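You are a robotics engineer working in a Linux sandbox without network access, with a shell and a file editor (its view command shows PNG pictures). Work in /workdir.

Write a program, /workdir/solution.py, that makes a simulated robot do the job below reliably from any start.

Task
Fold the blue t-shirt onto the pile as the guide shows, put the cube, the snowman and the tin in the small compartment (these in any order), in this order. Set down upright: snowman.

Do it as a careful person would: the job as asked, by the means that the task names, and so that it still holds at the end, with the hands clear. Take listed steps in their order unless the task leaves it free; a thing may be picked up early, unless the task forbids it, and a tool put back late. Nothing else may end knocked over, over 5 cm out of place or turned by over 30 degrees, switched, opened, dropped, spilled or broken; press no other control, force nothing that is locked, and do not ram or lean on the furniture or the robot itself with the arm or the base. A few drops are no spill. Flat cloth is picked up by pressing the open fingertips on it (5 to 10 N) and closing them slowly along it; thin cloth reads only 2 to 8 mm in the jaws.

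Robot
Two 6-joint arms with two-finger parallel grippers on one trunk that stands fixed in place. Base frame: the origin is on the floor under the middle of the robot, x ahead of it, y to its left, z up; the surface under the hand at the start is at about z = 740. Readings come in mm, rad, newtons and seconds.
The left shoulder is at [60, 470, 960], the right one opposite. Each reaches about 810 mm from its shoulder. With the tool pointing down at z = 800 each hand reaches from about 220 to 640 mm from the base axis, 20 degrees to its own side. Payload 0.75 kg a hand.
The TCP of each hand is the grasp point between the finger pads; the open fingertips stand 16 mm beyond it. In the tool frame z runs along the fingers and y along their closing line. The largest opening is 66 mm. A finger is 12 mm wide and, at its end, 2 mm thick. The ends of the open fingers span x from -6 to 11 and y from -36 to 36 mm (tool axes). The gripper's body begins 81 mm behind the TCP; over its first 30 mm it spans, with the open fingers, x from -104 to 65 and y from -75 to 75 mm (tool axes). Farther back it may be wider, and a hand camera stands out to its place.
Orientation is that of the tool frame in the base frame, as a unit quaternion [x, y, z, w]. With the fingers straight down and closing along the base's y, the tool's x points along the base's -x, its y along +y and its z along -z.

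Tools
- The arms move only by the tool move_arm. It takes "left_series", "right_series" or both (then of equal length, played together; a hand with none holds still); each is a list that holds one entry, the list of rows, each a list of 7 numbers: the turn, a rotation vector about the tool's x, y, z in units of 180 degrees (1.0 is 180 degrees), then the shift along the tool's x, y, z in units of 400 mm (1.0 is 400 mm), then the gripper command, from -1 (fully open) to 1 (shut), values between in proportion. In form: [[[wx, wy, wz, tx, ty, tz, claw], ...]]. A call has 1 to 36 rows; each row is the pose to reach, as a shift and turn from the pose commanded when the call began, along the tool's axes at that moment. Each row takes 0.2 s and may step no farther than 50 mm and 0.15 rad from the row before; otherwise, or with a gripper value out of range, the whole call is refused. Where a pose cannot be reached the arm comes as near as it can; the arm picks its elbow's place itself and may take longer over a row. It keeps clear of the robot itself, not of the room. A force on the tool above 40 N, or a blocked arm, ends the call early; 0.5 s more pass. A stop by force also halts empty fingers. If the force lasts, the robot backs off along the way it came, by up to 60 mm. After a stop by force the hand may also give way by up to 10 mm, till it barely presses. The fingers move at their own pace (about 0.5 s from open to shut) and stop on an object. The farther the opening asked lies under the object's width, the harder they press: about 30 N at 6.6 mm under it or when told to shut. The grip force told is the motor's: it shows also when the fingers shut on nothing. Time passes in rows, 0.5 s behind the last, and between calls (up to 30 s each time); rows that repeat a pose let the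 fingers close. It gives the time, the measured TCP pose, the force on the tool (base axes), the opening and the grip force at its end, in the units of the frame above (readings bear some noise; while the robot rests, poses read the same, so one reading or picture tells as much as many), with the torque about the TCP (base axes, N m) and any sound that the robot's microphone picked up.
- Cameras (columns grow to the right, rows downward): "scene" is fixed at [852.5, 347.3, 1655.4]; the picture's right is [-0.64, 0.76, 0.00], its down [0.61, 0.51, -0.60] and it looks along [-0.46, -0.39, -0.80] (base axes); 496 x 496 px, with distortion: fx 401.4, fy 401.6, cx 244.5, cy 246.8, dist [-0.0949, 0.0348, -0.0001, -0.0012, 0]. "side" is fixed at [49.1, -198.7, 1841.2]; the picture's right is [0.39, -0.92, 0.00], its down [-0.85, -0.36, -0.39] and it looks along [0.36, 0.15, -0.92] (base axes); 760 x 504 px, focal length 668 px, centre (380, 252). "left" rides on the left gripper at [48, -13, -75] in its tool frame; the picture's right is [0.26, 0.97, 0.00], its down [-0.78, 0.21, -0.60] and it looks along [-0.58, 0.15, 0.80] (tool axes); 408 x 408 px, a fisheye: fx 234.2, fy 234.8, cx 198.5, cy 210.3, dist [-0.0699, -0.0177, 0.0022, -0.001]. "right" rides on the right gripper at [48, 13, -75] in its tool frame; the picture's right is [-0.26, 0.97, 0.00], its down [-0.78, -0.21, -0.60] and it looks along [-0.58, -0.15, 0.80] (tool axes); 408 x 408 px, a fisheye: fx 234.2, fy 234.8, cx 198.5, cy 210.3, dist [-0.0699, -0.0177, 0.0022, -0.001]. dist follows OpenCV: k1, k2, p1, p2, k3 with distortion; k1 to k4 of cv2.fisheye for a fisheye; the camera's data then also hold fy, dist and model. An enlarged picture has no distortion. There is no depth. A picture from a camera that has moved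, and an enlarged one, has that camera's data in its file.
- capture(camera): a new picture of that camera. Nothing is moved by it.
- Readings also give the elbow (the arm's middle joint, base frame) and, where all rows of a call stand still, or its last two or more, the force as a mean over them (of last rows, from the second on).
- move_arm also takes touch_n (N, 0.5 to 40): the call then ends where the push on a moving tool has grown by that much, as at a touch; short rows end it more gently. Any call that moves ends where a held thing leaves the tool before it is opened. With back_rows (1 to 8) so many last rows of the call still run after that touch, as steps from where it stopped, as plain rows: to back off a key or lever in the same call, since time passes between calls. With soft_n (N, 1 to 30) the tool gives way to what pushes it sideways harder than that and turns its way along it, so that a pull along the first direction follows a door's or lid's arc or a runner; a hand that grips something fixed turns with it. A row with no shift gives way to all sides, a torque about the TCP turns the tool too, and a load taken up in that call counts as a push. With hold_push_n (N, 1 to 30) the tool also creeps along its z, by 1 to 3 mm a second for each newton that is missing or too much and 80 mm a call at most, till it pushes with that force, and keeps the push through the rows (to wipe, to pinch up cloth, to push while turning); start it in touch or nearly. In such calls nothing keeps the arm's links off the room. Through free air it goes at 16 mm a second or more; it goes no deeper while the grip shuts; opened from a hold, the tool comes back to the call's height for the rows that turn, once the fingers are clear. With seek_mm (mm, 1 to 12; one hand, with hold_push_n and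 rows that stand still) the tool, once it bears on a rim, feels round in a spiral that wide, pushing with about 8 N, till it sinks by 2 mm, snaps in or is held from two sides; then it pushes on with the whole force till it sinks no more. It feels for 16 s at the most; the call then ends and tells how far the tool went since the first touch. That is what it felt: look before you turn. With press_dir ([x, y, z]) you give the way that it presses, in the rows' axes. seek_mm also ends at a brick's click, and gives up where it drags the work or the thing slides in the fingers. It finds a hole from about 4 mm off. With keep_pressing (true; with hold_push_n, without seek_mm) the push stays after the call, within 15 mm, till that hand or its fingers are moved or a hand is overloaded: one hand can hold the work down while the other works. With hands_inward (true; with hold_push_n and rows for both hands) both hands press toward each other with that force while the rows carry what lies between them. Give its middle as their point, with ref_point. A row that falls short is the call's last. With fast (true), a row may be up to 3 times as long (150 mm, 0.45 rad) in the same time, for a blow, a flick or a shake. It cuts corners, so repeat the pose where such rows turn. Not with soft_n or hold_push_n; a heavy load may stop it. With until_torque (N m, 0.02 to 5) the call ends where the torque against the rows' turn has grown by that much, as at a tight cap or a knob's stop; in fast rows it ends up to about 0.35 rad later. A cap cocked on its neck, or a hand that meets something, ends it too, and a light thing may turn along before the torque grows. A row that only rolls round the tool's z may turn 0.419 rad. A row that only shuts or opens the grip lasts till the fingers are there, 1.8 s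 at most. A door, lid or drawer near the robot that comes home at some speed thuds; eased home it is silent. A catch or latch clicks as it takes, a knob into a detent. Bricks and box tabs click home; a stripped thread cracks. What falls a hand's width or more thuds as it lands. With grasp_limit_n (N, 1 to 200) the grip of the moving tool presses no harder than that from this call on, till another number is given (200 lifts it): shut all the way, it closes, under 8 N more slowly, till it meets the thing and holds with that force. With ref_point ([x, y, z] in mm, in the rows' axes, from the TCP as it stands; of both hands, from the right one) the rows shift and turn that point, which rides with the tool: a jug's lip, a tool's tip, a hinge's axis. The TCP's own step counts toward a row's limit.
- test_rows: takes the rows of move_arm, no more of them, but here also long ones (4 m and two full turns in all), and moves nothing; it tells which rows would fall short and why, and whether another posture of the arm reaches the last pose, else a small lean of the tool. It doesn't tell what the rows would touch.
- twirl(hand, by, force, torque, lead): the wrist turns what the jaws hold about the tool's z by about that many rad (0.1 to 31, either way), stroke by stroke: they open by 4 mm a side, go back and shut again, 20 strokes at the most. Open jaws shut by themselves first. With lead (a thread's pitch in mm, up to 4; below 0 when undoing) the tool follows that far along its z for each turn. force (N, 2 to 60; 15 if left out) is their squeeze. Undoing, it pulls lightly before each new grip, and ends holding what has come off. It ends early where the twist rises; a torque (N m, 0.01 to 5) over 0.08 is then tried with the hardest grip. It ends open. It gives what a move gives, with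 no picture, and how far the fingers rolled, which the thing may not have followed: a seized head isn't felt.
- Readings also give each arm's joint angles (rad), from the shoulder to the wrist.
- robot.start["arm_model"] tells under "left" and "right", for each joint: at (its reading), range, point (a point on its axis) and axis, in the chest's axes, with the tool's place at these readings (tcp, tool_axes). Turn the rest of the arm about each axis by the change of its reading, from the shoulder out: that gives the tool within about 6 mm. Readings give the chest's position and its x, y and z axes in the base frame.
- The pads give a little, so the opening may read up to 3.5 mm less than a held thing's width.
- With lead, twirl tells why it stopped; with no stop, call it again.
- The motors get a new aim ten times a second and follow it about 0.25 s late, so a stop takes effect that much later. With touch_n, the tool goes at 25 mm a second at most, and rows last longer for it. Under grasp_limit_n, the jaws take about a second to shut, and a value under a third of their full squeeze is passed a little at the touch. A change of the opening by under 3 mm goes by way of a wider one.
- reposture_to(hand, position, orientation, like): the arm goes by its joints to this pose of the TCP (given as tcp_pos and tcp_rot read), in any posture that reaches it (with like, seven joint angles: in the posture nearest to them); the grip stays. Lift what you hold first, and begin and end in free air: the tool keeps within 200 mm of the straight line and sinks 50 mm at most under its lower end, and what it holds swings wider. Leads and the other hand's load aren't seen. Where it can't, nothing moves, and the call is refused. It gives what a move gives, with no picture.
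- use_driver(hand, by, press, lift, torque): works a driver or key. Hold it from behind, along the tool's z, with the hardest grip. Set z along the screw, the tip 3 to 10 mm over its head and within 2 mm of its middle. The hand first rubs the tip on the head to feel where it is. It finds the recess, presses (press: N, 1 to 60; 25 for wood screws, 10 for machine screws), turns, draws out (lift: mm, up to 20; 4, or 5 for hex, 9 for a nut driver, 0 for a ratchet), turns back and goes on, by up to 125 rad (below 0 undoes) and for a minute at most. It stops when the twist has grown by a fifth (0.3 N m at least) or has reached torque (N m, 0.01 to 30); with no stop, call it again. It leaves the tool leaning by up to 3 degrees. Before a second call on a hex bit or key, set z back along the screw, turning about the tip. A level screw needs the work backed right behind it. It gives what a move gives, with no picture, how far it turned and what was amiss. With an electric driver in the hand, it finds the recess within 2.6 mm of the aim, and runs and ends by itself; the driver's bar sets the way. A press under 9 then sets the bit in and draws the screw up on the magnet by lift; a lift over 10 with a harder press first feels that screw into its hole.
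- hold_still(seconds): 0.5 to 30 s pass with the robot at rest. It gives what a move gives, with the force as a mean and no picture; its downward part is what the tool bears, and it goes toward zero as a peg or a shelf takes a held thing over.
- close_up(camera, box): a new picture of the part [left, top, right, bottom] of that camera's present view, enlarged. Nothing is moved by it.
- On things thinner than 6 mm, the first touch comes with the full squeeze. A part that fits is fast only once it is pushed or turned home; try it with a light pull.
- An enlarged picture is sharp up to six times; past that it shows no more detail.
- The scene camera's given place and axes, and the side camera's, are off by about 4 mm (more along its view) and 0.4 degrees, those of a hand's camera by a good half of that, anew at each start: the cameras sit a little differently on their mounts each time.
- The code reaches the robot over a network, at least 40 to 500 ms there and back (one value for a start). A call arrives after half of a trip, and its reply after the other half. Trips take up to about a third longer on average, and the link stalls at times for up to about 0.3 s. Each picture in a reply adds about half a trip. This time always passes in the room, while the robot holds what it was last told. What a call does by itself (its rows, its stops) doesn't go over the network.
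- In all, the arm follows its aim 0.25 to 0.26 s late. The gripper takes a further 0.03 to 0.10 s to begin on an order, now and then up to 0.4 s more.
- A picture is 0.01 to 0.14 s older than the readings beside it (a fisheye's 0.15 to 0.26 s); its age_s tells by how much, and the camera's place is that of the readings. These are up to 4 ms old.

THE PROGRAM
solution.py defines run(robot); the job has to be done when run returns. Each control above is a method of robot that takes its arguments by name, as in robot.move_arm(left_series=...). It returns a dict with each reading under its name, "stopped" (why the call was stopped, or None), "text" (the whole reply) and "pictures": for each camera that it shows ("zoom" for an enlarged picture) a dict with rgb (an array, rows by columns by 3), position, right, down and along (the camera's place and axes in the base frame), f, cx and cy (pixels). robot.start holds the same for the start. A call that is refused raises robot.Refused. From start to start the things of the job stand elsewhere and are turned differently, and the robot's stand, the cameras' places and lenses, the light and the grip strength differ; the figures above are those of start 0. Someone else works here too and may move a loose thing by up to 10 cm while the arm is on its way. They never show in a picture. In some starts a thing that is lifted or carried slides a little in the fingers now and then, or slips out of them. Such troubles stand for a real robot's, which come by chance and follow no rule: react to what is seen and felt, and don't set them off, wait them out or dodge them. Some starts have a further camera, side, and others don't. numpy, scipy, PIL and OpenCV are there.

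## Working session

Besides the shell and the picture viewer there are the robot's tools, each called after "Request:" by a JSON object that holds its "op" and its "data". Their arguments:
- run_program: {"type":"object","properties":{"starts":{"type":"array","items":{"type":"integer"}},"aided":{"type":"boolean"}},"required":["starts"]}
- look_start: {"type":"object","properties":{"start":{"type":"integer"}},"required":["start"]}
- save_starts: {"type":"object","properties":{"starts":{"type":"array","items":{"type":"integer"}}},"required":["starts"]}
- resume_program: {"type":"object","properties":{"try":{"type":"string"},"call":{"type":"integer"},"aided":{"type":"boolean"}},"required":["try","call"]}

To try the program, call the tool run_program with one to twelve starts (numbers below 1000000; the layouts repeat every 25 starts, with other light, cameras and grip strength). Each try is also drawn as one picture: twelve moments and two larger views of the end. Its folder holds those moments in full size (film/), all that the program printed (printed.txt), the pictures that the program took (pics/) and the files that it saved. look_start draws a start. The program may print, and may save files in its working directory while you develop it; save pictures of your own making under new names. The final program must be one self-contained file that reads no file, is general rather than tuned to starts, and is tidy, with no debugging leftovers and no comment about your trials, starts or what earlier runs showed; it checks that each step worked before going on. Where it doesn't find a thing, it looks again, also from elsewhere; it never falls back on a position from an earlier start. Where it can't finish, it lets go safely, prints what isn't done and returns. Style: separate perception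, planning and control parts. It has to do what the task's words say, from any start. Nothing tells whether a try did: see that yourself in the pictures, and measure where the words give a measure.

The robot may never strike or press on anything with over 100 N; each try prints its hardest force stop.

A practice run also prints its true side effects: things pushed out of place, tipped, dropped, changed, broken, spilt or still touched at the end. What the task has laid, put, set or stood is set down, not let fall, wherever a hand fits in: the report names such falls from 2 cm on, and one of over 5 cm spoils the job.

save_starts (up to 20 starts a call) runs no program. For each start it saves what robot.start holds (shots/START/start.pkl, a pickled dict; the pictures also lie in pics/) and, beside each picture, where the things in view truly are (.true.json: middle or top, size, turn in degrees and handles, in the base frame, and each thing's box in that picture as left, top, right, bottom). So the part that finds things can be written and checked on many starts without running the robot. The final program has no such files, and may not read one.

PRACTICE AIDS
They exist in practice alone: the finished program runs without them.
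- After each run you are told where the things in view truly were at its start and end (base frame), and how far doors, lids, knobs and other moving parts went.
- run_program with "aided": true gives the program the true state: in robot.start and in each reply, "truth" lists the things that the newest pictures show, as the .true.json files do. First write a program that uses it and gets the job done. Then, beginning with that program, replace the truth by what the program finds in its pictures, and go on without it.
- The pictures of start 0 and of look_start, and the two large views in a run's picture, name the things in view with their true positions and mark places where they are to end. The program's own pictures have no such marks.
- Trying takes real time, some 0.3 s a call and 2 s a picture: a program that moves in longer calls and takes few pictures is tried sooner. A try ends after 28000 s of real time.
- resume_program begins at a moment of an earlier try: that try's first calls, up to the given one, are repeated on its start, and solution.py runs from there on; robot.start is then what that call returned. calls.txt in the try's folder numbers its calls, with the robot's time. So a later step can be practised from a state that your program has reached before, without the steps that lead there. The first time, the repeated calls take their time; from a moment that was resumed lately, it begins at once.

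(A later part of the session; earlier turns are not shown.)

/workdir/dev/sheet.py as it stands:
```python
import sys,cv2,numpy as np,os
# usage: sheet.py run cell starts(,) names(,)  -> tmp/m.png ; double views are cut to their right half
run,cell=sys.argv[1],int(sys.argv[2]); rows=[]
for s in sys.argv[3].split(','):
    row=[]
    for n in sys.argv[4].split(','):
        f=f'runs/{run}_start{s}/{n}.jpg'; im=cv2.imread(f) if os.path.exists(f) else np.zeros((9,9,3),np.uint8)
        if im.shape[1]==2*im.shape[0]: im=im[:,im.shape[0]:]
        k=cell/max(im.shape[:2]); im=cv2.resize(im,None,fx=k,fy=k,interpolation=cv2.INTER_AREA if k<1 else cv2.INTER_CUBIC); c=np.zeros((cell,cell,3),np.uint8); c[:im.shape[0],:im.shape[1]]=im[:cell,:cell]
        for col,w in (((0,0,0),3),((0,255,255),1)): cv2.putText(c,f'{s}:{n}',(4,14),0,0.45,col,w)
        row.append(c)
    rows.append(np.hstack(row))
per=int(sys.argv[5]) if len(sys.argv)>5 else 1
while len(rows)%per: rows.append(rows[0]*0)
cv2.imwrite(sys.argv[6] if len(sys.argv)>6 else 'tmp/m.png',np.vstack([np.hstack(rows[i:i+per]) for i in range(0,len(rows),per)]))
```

View /workdir/tmp/m.png

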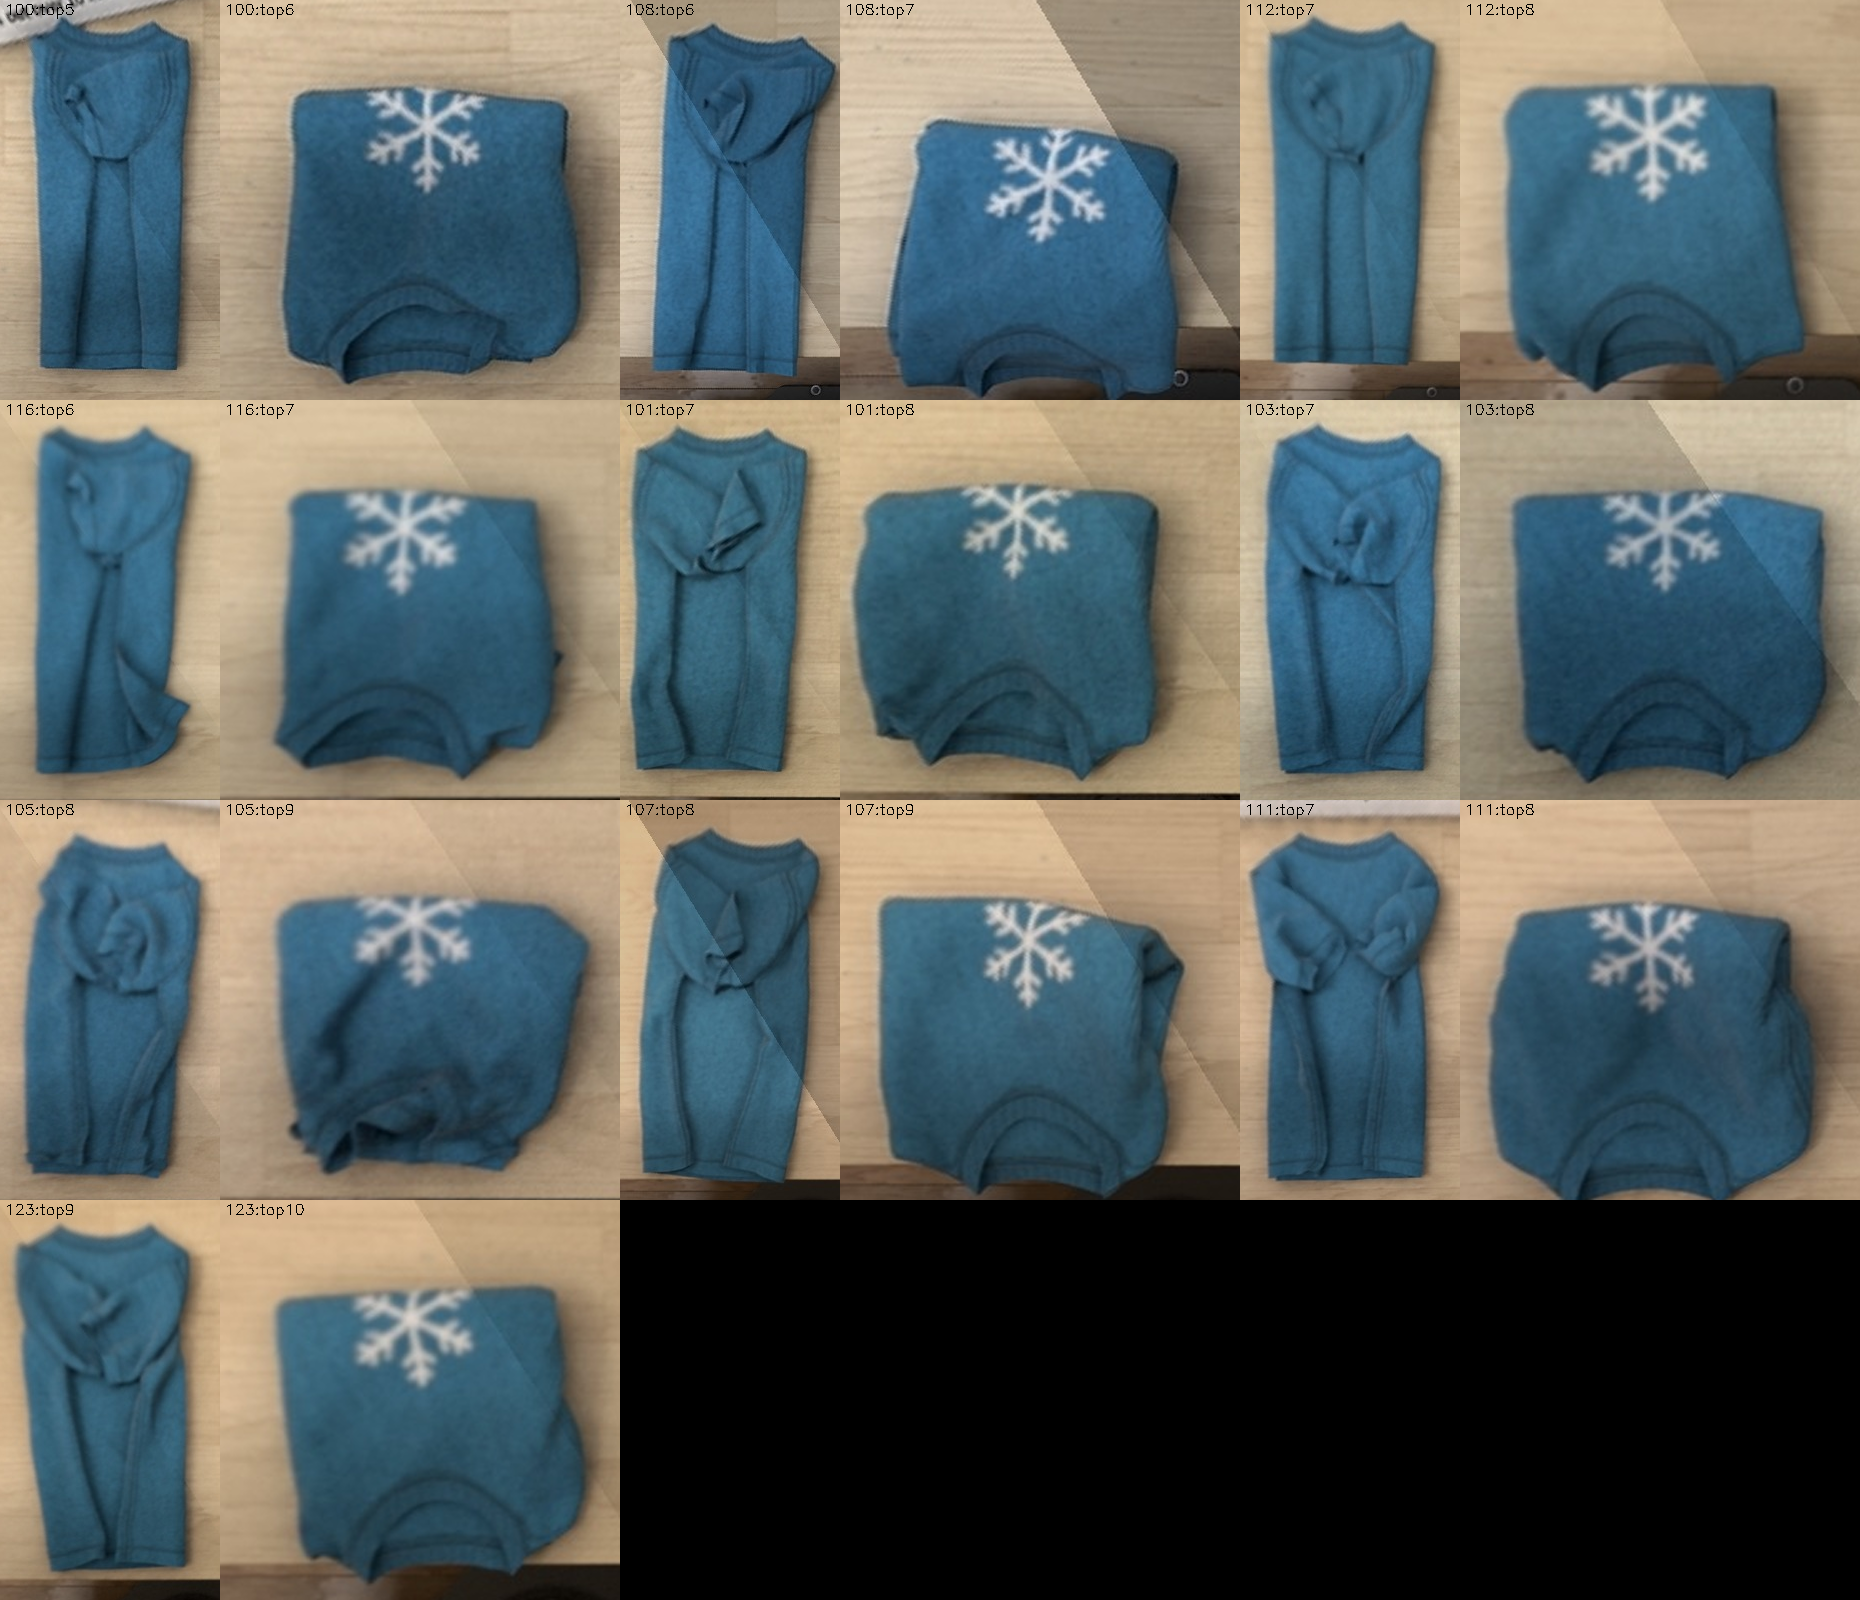

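```bash
cd /workdir; for s in 100 108 112 116 101 103 107 111 123; do echo "== $s"; awk '/^strip/{f=1} /^pile0/{f=0} f||/top[0-9]+ /' runs/019_start$s/log.txt | grep -E "top[0-9]+ |pinch" | tail -7 | sed -E 's/ (rot|F|q)=\[[^]]*\]//g; s/real=[0-9]+//; s/area=[0-9]+//' | cut -c1-220; done; echo; for s in 100 101 107 110; do echo "== 018 $s"; grep -E "top[0-9]+ |pinch|^pile" runs/018_start$s/log.txt | tail -7 | sed -E 's/ (rot|F|q)=\[[^]]*\]//g; s/real=[0-9]+//; s/area=[0-9]+//' | cut -c1-220; done
```

```text
== 100
[185 t=271.4 ] top3 look20  hem=[[271, -128, 748], [274, 128, 745]] sl=[[531, 195, 744], [527, -206, 749]] neck=[604, -8, 742] open=1.0 top=757.0
[196 t=287.2 ] top4 look21  hem=[[272, -128, 749], [283, 50, 746]] sl=[[541, -46, 763], [526, -206, 749]] neck=[608, -8, 742] open=0.74 top=765.0
[207 t=303.3 ] top5 look22  hem=[[280, -51, 747], [283, 49, 746]] sl=[[540, -34, 760], [543, 26, 766]] neck=[609, -4, 742] open=0.51 top=767.0
[211 t=314.3 ] pinch yaw55/lean35 yaw-50/lean40 | r aim=[593, -60, 747] d=[1.4, -3.3, 2.0] gap=1.8 | l aim=[599, 53, 747] d=[1.4, 5.4, 4.1] gap=2.0
[219 t=324.9 ] top6 look23  hem=[[272, -44, 746], [288, 54, 745]] sl=[[340, -29, 761], [357, -35, 750]] neck=[260, -3, 750] open=0.29 top=781.0
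[238 t=360.6 ] top7 look26  hem=[[272, -44, 746], [288, 54, 745]] sl=[[340, -29, 761], [357, -35, 750]] neck=[260, -3, 750] open=0.29 top=781.0
[241 t=367.9 ] pinch yaw-1/lean36 yaw2/lean36 | l aim=[299, 55, 743] d=[5.9, 0.5, 3.9] gap=8.4 | r aim=[300, -70, 743] d=[4.2, -2.2, 1.4] gap=3.1
== 108
[282 t=428.5 ] top5 look36  hem=[[309, -114, 735], [328, 52, 745]] sl=[[575, -63, 759], [555, -215, 744]] neck=[650, -30, 742] open=0.74 top=765.0
[293 t=445.3 ] top6 look37  hem=[[322, -19, 755], [329, 49, 746]] sl=[[578, -55, 755], [586, 3, 761]] neck=[652, -25, 742] open=0.51 top=768.0
[301 t=460.8 ] pinch yaw46/lean45 yaw-54/lean45 | r aim=[621, -69, 752] d=[-0.8, -5.4, -3.0] gap=2.2 | l aim=[630, 34, 752] d=[-0.7, 6.4, -1.9] gap=4.3
[301 t=460.8 ] pinch yaw46/lean45 yaw-54/lean45 | r aim=[621, -69, 752] d=[-0.8, -5.4, -3.0] gap=2.2 | l aim=[630, 34, 752] d=[-0.7, 6.4, -1.9] gap=4.3
[311 t=473.5 ] top7 look38  hem=[[312, -17, 728], [314, 57, 733]] sl=[[343, -31, 759], [379, -20, 756]] neck=[302, 2, 714] open=0.27 top=777.0
[330 t=511.2 ] top8 look41  hem=[[312, -17, 728], [314, 57, 733]] sl=[[343, -31, 759], [379, -20, 756]] neck=[302, 2, 714] open=0.27 top=777.0
[333 t=518.3 ] pinch yaw-4/lean30 yaw-4/lean30 | l aim=[333, 58, 742] d=[-5.7, -0.3, -3.2] gap=6.5 | r aim=[326, -46, 742] d=[-2.6, -3.6, -4.4] gap=2.6
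== 112
[242 t=410.9 ] top5 look26  hem=[[324, -128, 737], [323, 133, 738]] sl=[[581, 198, 742], [584, -203, 745]] neck=[657, -1, 742] open=1.0 top=754.0
[253 t=429.0 ] top6 look27  hem=[[324, -127, 737], [329, 21, 751]] sl=[[588, -35, 764], [581, -207, 745]] neck=[661, -7, 742] open=0.75 top=764.0
[264 t=446.9 ] top7 look28  hem=[[339, -43, 746], [335, 18, 751]] sl=[[596, -33, 753], [599, 27, 769]] neck=[667, -8, 742] open=0.51 top=769.0
[267 t=456.2 ] pinch yaw49/lean45 yaw-51/lean45 | r aim=[633, -62, 748] d=[-0.0, -6.3, 0.1] gap=2.4 | l aim=[637, 56, 748] d=[2.7, 3.1, 4.3] gap=3.3
[275 t=467.0 ] top8 look29  hem=[[343, -39, 746], [338, 36, 747]] sl=[[379, -22, 756], [371, 6, 745]] neck=[316, -3, 734] open=0.29 top=774.0
[294 t=507.9 ] top9 look32  hem=[[343, -39, 746], [338, 36, 747]] sl=[[379, -22, 756], [371, 6, 745]] neck=[316, -3, 734] open=0.29 top=774.0
[297 t=516.8 ] pinch yaw4/lean36 yaw4/lean36 | l aim=[336, 57, 742] d=[1.0, -0.7, 2.5] gap=6.6 | r aim=[344, -57, 742] d=[10.7, -4.4, 4.2] gap=3.3
== 116
[272 t=427.7 ] top6 look32  hem=[[330, -71, 742], [270, 62, 746]] sl=[[529, -1, 754], [547, 35, 768]] neck=[596, 17, 742] open=0.49 top=775.0
[280 t=446.5 ] pinch yaw59/lean30 | r aim=[563, -55, 746] d=[8.0, -4.2, 7.7] gap=2.1
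[280 t=446.5 ] pinch yaw59/lean30 yaw-56/lean35 | r aim=[563, -55, 746] d=[8.0, -4.2, 7.7] gap=2.1 | l aim=[585, 51, 747] d=[3.8, 5.7, 4.0] gap=2.1
[288 t=457.4 ] top7 look33  hem=[[322, -77, 743], [272, 67, 746]] sl=[[343, -15, 764], [372, -33, 749]] neck=[262, 27, 747] open=0.26 top=782.0
[307 t=494.1 ] top8 look36  hem=[[322, -77, 743], [272, 67, 746]] sl=[[343, -15, 764], [372, -33, 749]] neck=[262, 27, 747] open=0.26 top=782.0
[315 t=509.5 ] pinch yaw-0/lean30 yaw-0/lean30 | l aim=[294, 43, 746] d=[7.3, 2.2, 2.9] gap=6.6 | r aim=[294, -43, 746] d=[3.4, 4.1, 5.3] gap=3.9
[315 t=509.5 ] pinch yaw-0/lean30 yaw-0/lean30 | l aim=[294, 43, 746] d=[7.3, 2.2, 2.9] gap=6.6 | r aim=[294, -43, 746] d=[3.4, 4.1, 5.3] gap=3.9
== 101
[246 t=367.1 ] top5 look28  hem=[[263, -113, 747], [276, 37, 755]] sl=[[509, -16, 756], [505, -151, 741]] neck=[595, 10, 742] open=0.76 top=767.0
[257 t=382.1 ] top6 look29  hem=[[271, -8, 761], [275, 37, 755]] sl=[[509, -16, 756], [486, -142, 741]] neck=[593, 6, 742] open=0.66 top=767.0
[268 t=397.6 ] top7 look30  hem=[[275, -1, 756], [275, 39, 756]] sl=[[507, -14, 747], [513, -32, 762]] neck=[594, 7, 742] open=0.55 top=772.0
[272 t=409.1 ] pinch yaw58/lean30 yaw-62/lean25 | r aim=[569, -50, 746] d=[2.3, -7.0, 0.6] gap=1.8 | l aim=[566, 70, 745] d=[3.4, 5.7, 0.1] gap=2.1
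[281 t=422.0 ] top8 look31  hem=[[275, -10, 751], [276, 50, 754]] sl=[[335, 7, 745], [352, -17, 753]] neck=[259, 15, 747] open=0.29 top=782.0
[300 t=461.1 ] top9 look34  hem=[[275, -10, 751], [276, 50, 754]] sl=[[335, 7, 745], [352, -17, 753]] neck=[259, 15, 747] open=0.29 top=782.0
[303 t=468.0 ] pinch yaw1/lean30 yaw3/lean30 | l aim=[292, 72, 743] d=[2.8, 0.0, 1.4] gap=6.6 | r aim=[297, -42, 742] d=[1.6, -2.7, -0.2] gap=6.9
== 103
[218 t=348.8 ] top5 look24  hem=[[275, -128, 743], [282, 24, 753]] sl=[[512, -19, 760], [529, -197, 750]] neck=[605, 3, 742] open=0.78 top=763.0
[229 t=365.2 ] top6 look25  hem=[[277, -16, 756], [282, 24, 753]] sl=[[505, -18, 760], [486, -192, 750]] neck=[599, -8, 742] open=0.67 top=768.0
[240 t=382.6 ] top7 look26  hem=[[278, -17, 752], [282, 24, 753]] sl=[[505, -17, 754], [498, 3, 772]] neck=[599, -7, 742] open=0.55 top=776.0
[244 t=394.7 ] pinch yaw59/lean25 yaw-56/lean30 | r aim=[570, -65, 745] d=[2.1, -5.5, -0.7] gap=1.9 | l aim=[579, 54, 746] d=[0.1, 6.2, -0.1] gap=2.2
[253 t=408.2 ] top8 look27  hem=[[277, -18, 750], [280, 28, 749]] sl=[[336, -20, 745], [386, -36, 750]] neck=[261, 1, 748] open=0.3 top=781.0
[272 t=446.5 ] top9 look30  hem=[[277, -18, 750], [280, 28, 749]] sl=[[336, -20, 745], [386, -36, 750]] neck=[261, 1, 748] open=0.3 top=781.0
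[275 t=454.8 ] pinch yaw-3/lean36 yaw0/lean36 | l aim=[294, 52, 743] d=[5.0, 1.3, 1.3] gap=5.6 | r aim=[290, -69, 743] d=[4.2, -0.6, 0.1] gap=3.1
== 107
[262 t=421.4 ] top6 look31  hem=[[288, -121, 749], [300, 27, 753]] sl=[[530, -20, 766], [540, -201, 748]] neck=[623, -12, 742] open=0.77 top=766.0
[273 t=437.6 ] top7 look32  hem=[[296, 2, 758], [299, 41, 754]] sl=[[525, -22, 765], [496, -186, 748]] neck=[617, -21, 742] open=0.67 top=767.0
[284 t=454.3 ] top8 look33  hem=[[301, 3, 756], [300, 42, 754]] sl=[[528, -10, 755], [516, -18, 771]] neck=[620, -20, 742] open=0.55 top=777.0
[287 t=463.1 ] pinch yaw56/lean40 yaw-54/lean45 | r aim=[610, -68, 747] d=[2.9, -4.9, 4.6] gap=2.3 | l aim=[612, 42, 748] d=[3.6, 1.9, 8.6] gap=2.1
[295 t=473.8 ] top9 look34  hem=[[299, 1, 751], [303, 47, 750]] sl=[[360, -6, 745], [402, -14, 763]] neck=[277, 2, 741] open=0.28 top=797.0
[314 t=512.1 ] top10 look37  hem=[[299, 1, 751], [303, 47, 750]] sl=[[360, -6, 745], [402, -14, 763]] neck=[277, 2, 741] open=0.28 top=797.0
[317 t=519.8 ] pinch yaw-1/lean30 yaw-1/lean30 | l aim=[322, 60, 742] d=[5.3, -2.4, 6.2] gap=6.8 | r aim=[321, -48, 742] d=[2.9, -0.3, 3.2] gap=4.6
== 111
[272 t=452.7 ] top5 look33  hem=[[265, -122, 744], [273, 37, 758]] sl=[[501, 6, 756], [522, -195, 748]] neck=[599, 2, 742] open=0.77 top=775.0
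[287 t=477.4 ] top6 look34  hem=[[269, -29, 750], [273, 38, 758]] sl=[[501, 5, 756], [491, -179, 747]] neck=[598, 1, 742] open=0.67 top=775.0
[302 t=502.0 ] top7 look35  hem=[[271, -25, 750], [273, 38, 758]] sl=[[501, 5, 756], [494, -31, 758]] neck=[598, 1, 742] open=0.57 top=783.0
[306 t=514.4 ] pinch yaw60/lean30 yaw-60/lean30 | r aim=[574, -58, 746] d=[2.8, -8.1, -5.9] gap=2.2 | l aim=[579, 62, 746] d=[1.3, 6.7, -4.4] gap=2.5
[314 t=525.4 ] top8 look36  hem=[[271, -24, 749], [268, 37, 751]] sl=[[346, 16, 745], [356, -32, 750]] neck=[246, 8, 742] open=0.32 top=791.0
[333 t=565.7 ] top9 look39  hem=[[271, -24, 749], [268, 37, 751]] sl=[[346, 16, 745], [356, -32, 750]] neck=[246, 8, 742] open=0.32 top=791.0
[336 t=574.0 ] pinch yaw-3/lean30 yaw-1/lean30 | l aim=[289, 66, 742] d=[3.1, 2.4, 0.2] gap=3.1 | r aim=[283, -57, 743] d=[-1.3, -1.1, -2.7] gap=2.5
== 123
[289 t=443.5 ] top7 look32  hem=[[300, -122, 745], [309, 9, 753]] sl=[[537, 14, 765], [557, -187, 751]] neck=[630, 13, 742] open=0.76 top=767.0
[302 t=460.1 ] top8 look33  hem=[[301, -17, 756], [307, 9, 755]] sl=[[536, 12, 766], [522, -172, 751]] neck=[629, 12, 743] open=0.64 top=767.0
[313 t=475.4 ] top9 look34  hem=[[305, -10, 753], [307, 9, 755]] sl=[[535, 13, 759], [537, 16, 778]] neck=[630, 12, 742] open=0.54 top=778.0
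[317 t=486.9 ] pinch yaw53/lean40 yaw-52/lean30 | r aim=[596, -49, 747] d=[3.7, -6.6, 1.9] gap=1.9 | l aim=[591, 71, 746] d=[4.2, 6.7, 3.4] gap=3.0
[325 t=497.1 ] top10 look35  hem=[[301, -9, 750], [304, 4, 751]] sl=[[371, -4, 747], [412, -19, 752]] neck=[288, -7, 748] open=0.29 top=781.0
[344 t=532.4 ] top11 look38  hem=[[301, -9, 750], [304, 4, 751]] sl=[[371, -4, 747], [412, -19, 752]] neck=[288, -7, 748] open=0.29 top=781.0
[348 t=540.0 ] pinch yaw6/lean30 yaw6/lean30 | l aim=[301, 51, 746] d=[0.0, 0.0, 0.0] gap=8.4 | r aim=[318, -80, 747] d=[0.0, 0.0, 0.0] gap=3.8

== 018 100
[207 t=295.2 ] top5 look22  hem=[[272, -51, 749], [271, 53, 747]] sl=[[521, 8, 755], [539, 29, 767]] neck=[602, 14, 742] open=0.55 top=770.0
[211 t=306.2 ] pinch yaw-58/lean30 yaw62/lean40 | l aim=[589, 71, 746] d=[3.3, 6.2, 3.6] gap=1.7 | r aim=[589, -50, 747] d=[2.0, -4.4, 1.6] gap=1.8
[219 t=316.7 ] top6 look23  hem=[[274, -54, 751], [277, 58, 748]] sl=[[347, -14, 745], [368, -34, 756]] neck=[262, 6, 744] open=0.31 top=777.0
[238 t=352.3 ] top7 look26  hem=[[274, -54, 751], [277, 58, 748]] sl=[[347, -14, 745], [368, -34, 756]] neck=[262, 6, 744] open=0.31 top=777.0
[241 t=358.9 ] pinch yaw1/lean36 yaw2/lean36 | l aim=[302, 69, 743] d=[3.2, -0.8, 1.0] gap=3.4 | r aim=[307, -63, 742] d=[5.1, 1.3, 2.2] gap=7.7
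pile0 look 29 blue [-11, 0, -2, 184, 184] top 818.0 corners [[65, 83], [-81, 94], [-98, -71], [48, -87]] neck [71, -6]
pile1 look 30 blue [-11, 0, -2, 185, 187] top 812.0 corners [[68, 84], [-81, 94], [-98, -71], [49, -93]] neck [73, -6]
== 018 101
[250 t=381.8 ] top5 look29  hem=[[263, -59, 747], [267, 63, 747]] sl=[[524, -33, 756], [535, 13, 764]] neck=[597, -4, 742] open=0.57 top=773.0
[254 t=392.1 ] pinch yaw-57/lean30 yaw58/lean25 | l aim=[574, 52, 746] d=[2.2, 5.9, 0.3] gap=2.7 | r aim=[569, -68, 745] d=[3.1, -6.3, 0.8] gap=2.4
[263 t=404.8 ] top6 look30  hem=[[265, -74, 750], [269, 63, 745]] sl=[[330, -20, 745], [349, -53, 747]] neck=[251, 9, 745] open=0.31 top=778.0
[282 t=442.1 ] top7 look33  hem=[[265, -74, 750], [269, 63, 745]] sl=[[330, -20, 745], [349, -53, 747]] neck=[251, 9, 745] open=0.31 top=778.0
[285 t=449.4 ] pinch yaw0/lean30 yaw0/lean30 | l aim=[284, 64, 742] d=[3.5, -0.7, 2.0] gap=5.1 | r aim=[285, -68, 742] d=[3.3, -0.2, 2.2] gap=8.7
pile0 look 36 blue [-8, -1, -2, 184, 190] top 818.0 corners [[70, 78], [-72, 96], [-100, -77], [56, -84]] neck [70, -22]
pile1 look 37 blue [-8, 3, 0, 186, 204] top 819.0 corners [[67, 92], [-73, 99], [-98, -75], [48, -98]] neck [73, -15]
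== 018 107
[238 t=377.4 ] top5 look29  hem=[[295, -54, 747], [293, 74, 752]] sl=[[545, -3, 755], [559, 38, 765]] neck=[627, 12, 742] open=0.56 top=772.0
[241 t=386.1 ] pinch yaw-51/lean45 yaw49/lean45 | l aim=[619, 61, 748] d=[2.1, 4.6, 2.5] gap=1.5 | r aim=[616, -59, 748] d=[2.8, -4.3, 4.9] gap=2.3
[249 t=396.5 ] top6 look30  hem=[[297, -60, 747], [297, 91, 752]] sl=[[354, -13, 754], [360, 5, 744]] neck=[274, 20, 737] open=0.33 top=775.0
[268 t=433.6 ] top7 look33  hem=[[297, -60, 747], [297, 91, 752]] sl=[[354, -13, 754], [360, 5, 744]] neck=[274, 20, 737] open=0.33 top=775.0
[271 t=441.2 ] pinch yaw-1/lean30 yaw-1/lean30 | l aim=[320, 79, 742] d=[3.5, 0.8, 2.4] gap=4.2 | r aim=[317, -58, 742] d=[3.5, 0.9, 4.4] gap=6.7
pile0 look 36 blue [0, 7, 5, 191, 207] top 819.0 corners [[92, 78], [-41, 109], [-89, -55], [65, -93]] neck [76, -7]
pile1 look 37 blue [2, 11, 0, 182, 204] top 812.0 corners [[87, 96], [-50, 104], [-84, -57], [68, -96]] neck [79, 2]
== 018 110
[362 t=611.3 ] top8 look40  hem=[[267, -53, 756], [274, 64, 747]] sl=[[522, -27, 758], [539, 15, 762]] neck=[602, -24, 742] open=0.56 top=766.0
[366 t=621.9 ] pinch yaw-59/lean35 yaw56/lean25 | l aim=[573, 41, 747] d=[4.0, 4.5, 3.4] gap=3.0 | r aim=[572, -79, 745] d=[7.2, -4.9, 5.6] gap=3.0
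[374 t=632.1 ] top9 look41  hem=[[268, -67, 749], [279, 65, 746]] sl=[[317, -20, 749], [337, 6, 744]] neck=[249, 7, 742] open=0.31 top=775.0
[393 t=667.4 ] top10 look44  hem=[[268, -67, 749], [279, 65, 746]] sl=[[317, -20, 749], [337, 6, 744]] neck=[249, 7, 742] open=0.31 top=775.0
[396 t=674.2 ] pinch yaw-4/lean30 yaw-3/lean30 | l aim=[291, 60, 742] d=[6.4, -1.0, 6.4] gap=6.9 | r aim=[281, -64, 743] d=[5.9, 0.8, 4.7] gap=6.9
pile0 look 47 blue [6, -1, -1, 183, 176] top 818.0 corners [[87, 74], [-69, 83], [-76, -81], [82, -70]] neck [92, -10]
pile1 look 48 blue [6, -1, -2, 181, 179] top 814.0 corners [[86, 77], [-71, 83], [-76, -81], [83, -76]] neck [93, -8]
```

```bash
cd /workdir; for r in 018 019; do for s in 100 101 102 103 104 105 107 108 110 111 112 116 118 123; do f=runs/${r}_start$s/log.txt; [ -f $f ] || continue; echo "$r $s $(grep -m1 '^edge' $f | cut -d' ' -f2,4) $(grep -m1 'top0' $f | sed -E 's/.*(sl=.*) open.*/\1/') $(grep -m1 '\] pinch' $f | sed -E 's/.*pinch //; s/ (rot|F|q)=\[[^]]*\]//g') $(grep -m2 '^trailing' $f | tr '\n' ' ')"; done; done; grep -n "def drag_out" -A14 runs/018_start101/solution.py; python3 dev/sheet.py 019 200 100,103,105,111,116,101,102,104,107,108,112,123 top0,drag0,drag1 3
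```

```text
018 100 196.0 280 sl=[[369, 41, 743], [488, 2, 741]] neck=[416, 105, 742] yaw90/lean25 | r aim=[516, -32, 745] d=[2.0, -4.4, -1.5] gap=2.8 trailing [357, -38] True 
018 101 236.0 262 sl=[[386, -56, 743], [447, -166, 741]] neck=[464, -41, 742] yaw62/lean0 | r aim=[431, -207, 742] d=[-2.1, -2.6, -3.3] gap=7.5 trailing [379, -6] False trailing [373, 17] False 
018 102 284.0 294 sl=[[442, -103, 743], [554, -160, 741]] neck=[499, -47, 742] yaw101/lean0 | r aim=[566, -203, 742] d=[-0.4, -0.5, -2.0] gap=2.8 trailing [420, -1] False trailing [411, 5] False 
018 104 289.0 299 sl=[[480, -21, 743], [545, -129, 741]] neck=[557, -4, 742] yaw61/lean0 | r aim=[537, -172, 742] d=[2.9, -3.5, 1.2] gap=2.3 trailing [402, -45] True trailing [501, -7] False 
018 107 300.0 310 sl=[[524, -50, 743], [594, -155, 741]] neck=[601, -30, 742] yaw75/lean15 | r aim=[604, -204, 744] d=[0.9, -2.5, 1.7] gap=2.5 trailing [487, -14] True 
018 108 340.0 326 sl=[[573, -114, 743], [669, -195, 741]] neck=[641, -73, 742] yaw65/lean45 | r aim=[683, -242, 748] d=[-3.0, 2.1, 1.2] gap=6.5 trailing [463, -32] True 
018 110 184.0 268 sl=[[370, -86, 743], [450, -182, 741]] neck=[444, -57, 742] yaw73/lean0 | r aim=[440, -232, 742] d=[-1.9, -0.7, 0.5] gap=7.6 trailing [399, 0] False trailing [406, -28] False 
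018 111 195.0 276 sl=[[322, -49, 743], [441, -90, 741]] neck=[370, 14, 742] yaw107/lean0 | r aim=[466, -131, 742] d=[-3.6, -3.5, -5.6] gap=1.2 trailing [397, 2] False trailing [383, 10] False 
018 112 330.0 321 sl=[[520, -2, 743], [595, -103, 741]] neck=[596, 23, 742] yaw80/lean20 | r aim=[586, -139, 745] d=[1.3, -3.2, -2.1] gap=2.0 trailing [451, -11] True 
018 116 240.0 268 sl=[[429, -75, 743], [527, -152, 741]] neck=[495, -31, 742] yaw91/lean0 | r aim=[539, -209, 742] d=[2.1, -0.9, 4.0] gap=2.1 trailing [426, 22] False trailing [387, 12] False 
018 118 182.0 271 sl=[[351, -96, 743], [450, -173, 741]] neck=[417, -52, 742] yaw87/lean0 | r aim=[447, -207, 742] d=[-0.6, -3.2, -2.6] gap=1.8 trailing [393, 2] False trailing [372, 13] False 
018 123 276.0 286 sl=[[394, -78, 743], [506, -136, 741]] neck=[452, -23, 742] yaw102/lean0 | r aim=[506, -186, 742] d=[0.3, 0.0, 1.9] gap=2.7 trailing [427, -6] False trailing [378, -38] True 
019 100 195.0 280 sl=[[369, 41, 743], [488, 2, 741]] neck=[416, 105, 742] yaw87/lean25 | r aim=[516, -30, 745] d=[-0.9, -2.6, -1.9] gap=2.5 trailing [382, -38] True 
019 101 236.0 263 sl=[[386, -56, 743], [447, -166, 741]] neck=[464, -41, 742] yaw59/lean20 | r aim=[431, -204, 745] d=[-1.4, -5.3, -3.6] gap=2.4 trailing [413, 28] False trailing [424, 11] False 
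019 102 285.0 295 sl=[[442, -103, 743], [554, -160, 741]] neck=[499, -47, 742] yaw101/lean20 | r aim=[566, -203, 745] d=[-1.0, -2.5, -0.8] gap=0.3 trailing [419, 21] False trailing [421, 22] True 
019 103 233.0 267 sl=[[343, 1, 743], [432, -88, 741]] neck=[414, 36, 742] yaw83/lean20 | r aim=[426, -135, 745] d=[-1.7, -4.6, -2.8] gap=2.2 trailing [367, -14] True 
019 104 289.0 299 sl=[[480, -21, 743], [545, -129, 741]] neck=[557, -4, 742] yaw70/lean20 | r aim=[540, -171, 745] d=[0.8, -3.2, 1.9] gap=2.7 trailing [446, 6] False trailing [455, -13] True 
019 105 233.0 264 sl=[[422, -22, 743], [516, -105, 741]] neck=[491, 18, 742] yaw85/lean20 | r aim=[518, -157, 745] d=[-0.3, -0.8, 6.4] gap=3.0 trailing [384, 10] True 
019 107 299.0 309 sl=[[524, -50, 743], [594, -155, 741]] neck=[601, -30, 742] yaw80/lean20 | r aim=[605, -201, 745] d=[4.9, -3.6, 3.2] gap=2.5 trailing [511, -13] False trailing [455, -20] True 
019 108 339.0 326 sl=[[573, -114, 743], [669, -195, 741]] neck=[641, -73, 742] yaw62/lean45 | r aim=[681, -244, 748] d=[-2.5, 3.0, -0.8] gap=2.2 trailing [541, 17] False trailing [506, 25] False 
019 111 194.0 277 sl=[[322, -49, 743], [441, -90, 741]] neck=[370, 14, 742] yaw104/lean20 | r aim=[462, -128, 745] d=[-3.7, -5.6, -6.2] gap=1.2 trailing [365, -24] True 
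019 112 330.0 321 sl=[[520, -2, 743], [595, -103, 741]] neck=[596, 23, 742] yaw79/lean20 | r aim=[585, -138, 745] d=[0.9, -4.7, -3.3] gap=2.0 trailing [505, 28] False trailing [500, -26] False 
019 116 240.0 269 sl=[[429, -75, 743], [527, -152, 741]] neck=[495, -31, 742] yaw93/lean20 | r aim=[539, -208, 745] d=[0.0, -0.9, 4.9] gap=2.4 trailing [409, -1] True 
019 123 275.0 285 sl=[[394, -78, 743], [506, -136, 741]] neck=[452, -23, 742] yaw105/lean20 | r aim=[508, -188, 745] d=[-0.9, -2.9, -0.1] gap=1.9 trailing [471, 58] False trailing [424, 27] False 
1941:    def drag_out(self, twist):
1942-        """The right hand hangs the shirt and drags it to the right, so that the other sleeve trails."""
1943-        x, arm = self.sight.near + 150, self.rig.arms["right"]
1944-        stand_by(self.rig, "left")
1945-        way = [((x, 0, 1050), 50), ((x - 20, 130, 1190), 60), ((x - 20, 170, 1080), 60), ((x, 50, 1030), 55),
1946-               ((x, -230, 950), 35)]
1947-        self.rig.glide(right=[(arm.position + 90 * UP, yaw_of(arm.rotation))] + [(p, yaw + twist) for p, yaw in way])
1948-        centre = np.array([x, 40.0])
1949-        return Shirt(Grid.around(centre, 170), look_down(self.rig, centre, 170, 330, ("left",)))
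1950-
1951-    def lay_by_sleeves(self, shirt, change_sides):
1952-        """Hangs the shirt by both sleeves and lays it toward the robot. The shoulders come to lie over the body."""
1953-        rig, near = self.rig, self.sight.near
1954-        left, right = rig.arms["left"], rig.arms["right"]
1955-        stand_by(rig, "left")
```

View /workdir/tmp/m.png

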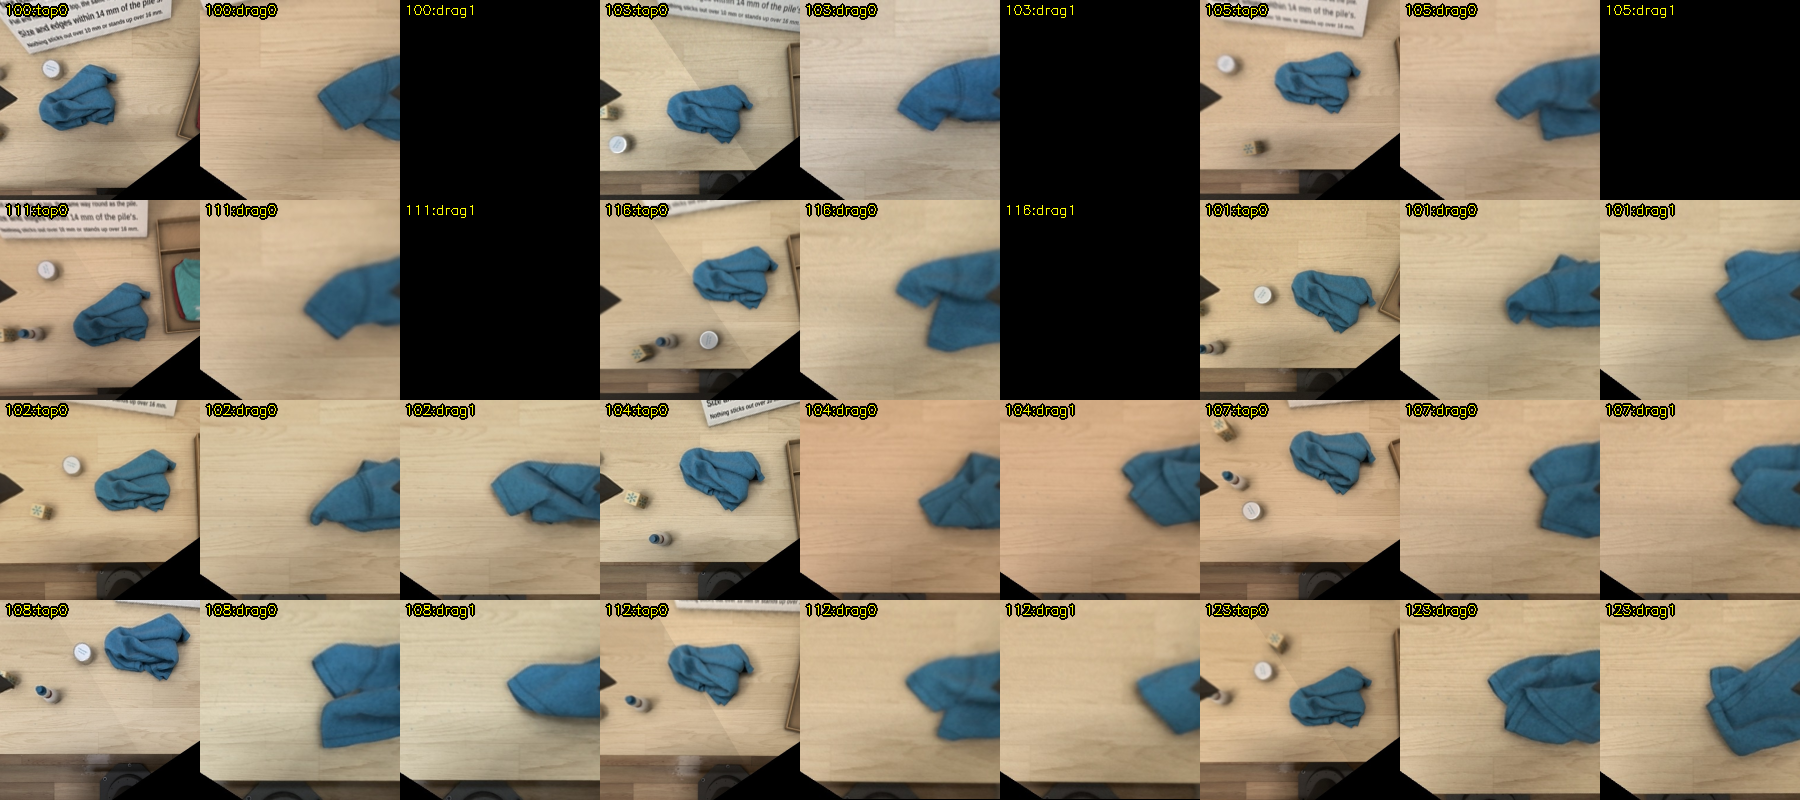

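```bash
cd /workdir; python3 dev/sheet.py 019 300 102 top4,top5,top6,top7,top8,top9 1 tmp/a.png;  python3 dev/sheet.py 019 300 104 top2,top3,top4,top5,top7,top8 1 tmp/b.png; python3 dev/sheet.py 019 300 104 top9,top10,top11,top12,top13,top14 1 tmp/c.png; python3 dev/sheet.py 019 300 101,123,108 top2,top3 3 tmp/d.png; python3 -c "
import cv2,numpy as np
cv2.imwrite('tmp/m.png',np.vstack([cv2.imread(f'tmp/{n}.png') for n in 'abcd']))"; grep -E "top[4-9] |pinch|stretch" runs/019_start102/log.txt | sed -E 's/ (rot|F|q)=\[[^]]*\]//g; s/real=[0-9]+//' | cut -c1-200 | sed -n 3,22p
```

```text
!! pinch: Trouble('the fingers got no cloth')
[211 t=318.9 ] top4 look25 area=35169 hem=[[467, -225, 742], [410, -17, 744]] sl=[[501, 20, 742], [407, -259, 768]] neck=[513, -179, 742] open=0.39 top=789.0
[220 t=337.1 ] pinch yaw52/lean20 | r aim=[418, -261, 749] d=[-4.1, 3.1, -0.6] gap=2.8
[220 t=337.1 ] pinch yaw52/lean20 | r aim=[418, -261, 749] d=[-4.1, 3.1, -0.6] gap=2.8
[228 t=356.9 ] pinch yaw-20/lean5 | l aim=[433, 17, 743] d=[-1.2, 1.0, -0.2] gap=3.1
[233 t=363.1 ] stretch 324
[242 t=372.6 ] top5 look27 area=58620 hem=[[599, -88, 747], [567, 164, 751]] sl=[[390, 189, 741], [347, -157, 749]] neck=[461, 12, 768] open=0.65 top=769.0
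[246 t=383.2 ] pinch yaw76/lean0 yaw-65/lean0 | r aim=[387, -114, 742] d=[7.0, -2.7, 3.1] gap=4.5 | l aim=[409, 160, 742] d=[3.8, 5.2, 0.7] gap=3.1
[252 t=390.2 ] stretch 312
[260 t=399.4 ] top6 look28 area=68310 hem=[[408, -159, 742], [337, 76, 742]] sl=[[606, 171, 746], [544, -203, 749]] neck=[541, -6, 754] open=0.72 top=771.0
[263 t=412.8 ] pinch yaw-24/lean5 yaw108/lean0 | l aim=[544, 139, 743] d=[-0.5, 2.0, -0.7] gap=5.9 | r aim=[567, -195, 742] d=[-0.4, -0.1, 0.6] gap=6.6
[268 t=419.3 ] stretch 323
[276 t=432.9 ] top7 look29 area=61527 hem=[[574, -105, 743], [555, 152, 750]] sl=[[386, 202, 741], [338, -153, 741]] neck=[360, 38, 756] open=0.67 top=771.0
[280 t=443.7 ] pinch yaw74/lean0 yaw-67/lean0 | r aim=[356, -123, 742] d=[4.2, -3.5, 2.0] gap=4.9 | l aim=[408, 154, 742] d=[3.2, 3.2, 1.8] gap=2.8
[285 t=449.8 ] stretch 301
[293 t=459.1 ] top8 look30 area=67619 hem=[[420, -166, 741], [335, 62, 743]] sl=[[577, 182, 750], [562, -200, 741]] neck=[530, 10, 746] open=0.73 top=774.0
[296 t=472.6 ] pinch yaw-9/lean0 yaw-28/lean15 | l aim=[528, 147, 742] d=[-0.1, 0.6, 0.6] gap=3.1 | r aim=[592, -185, 744] d=[-1.1, 1.3, 1.7] gap=7.0
[298 t=477.3 ] stretch 287
[306 t=486.2 ] top9 look31 area=61163 hem=[[540, -151, 743], [555, 109, 748]] sl=[[386, 181, 744], [330, -185, 741]] neck=[336, 20, 748] open=0.67 top=769.0
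[310 t=497.1 ] pinch yaw90/lean0 yaw-75/lean0 | r aim=[328, -143, 742] d=[4.5, -1.0, 3.0] gap=3.8 | l aim=[405, 131, 742] d=[3.8, 2.7, 1.6] gap=2.4
```

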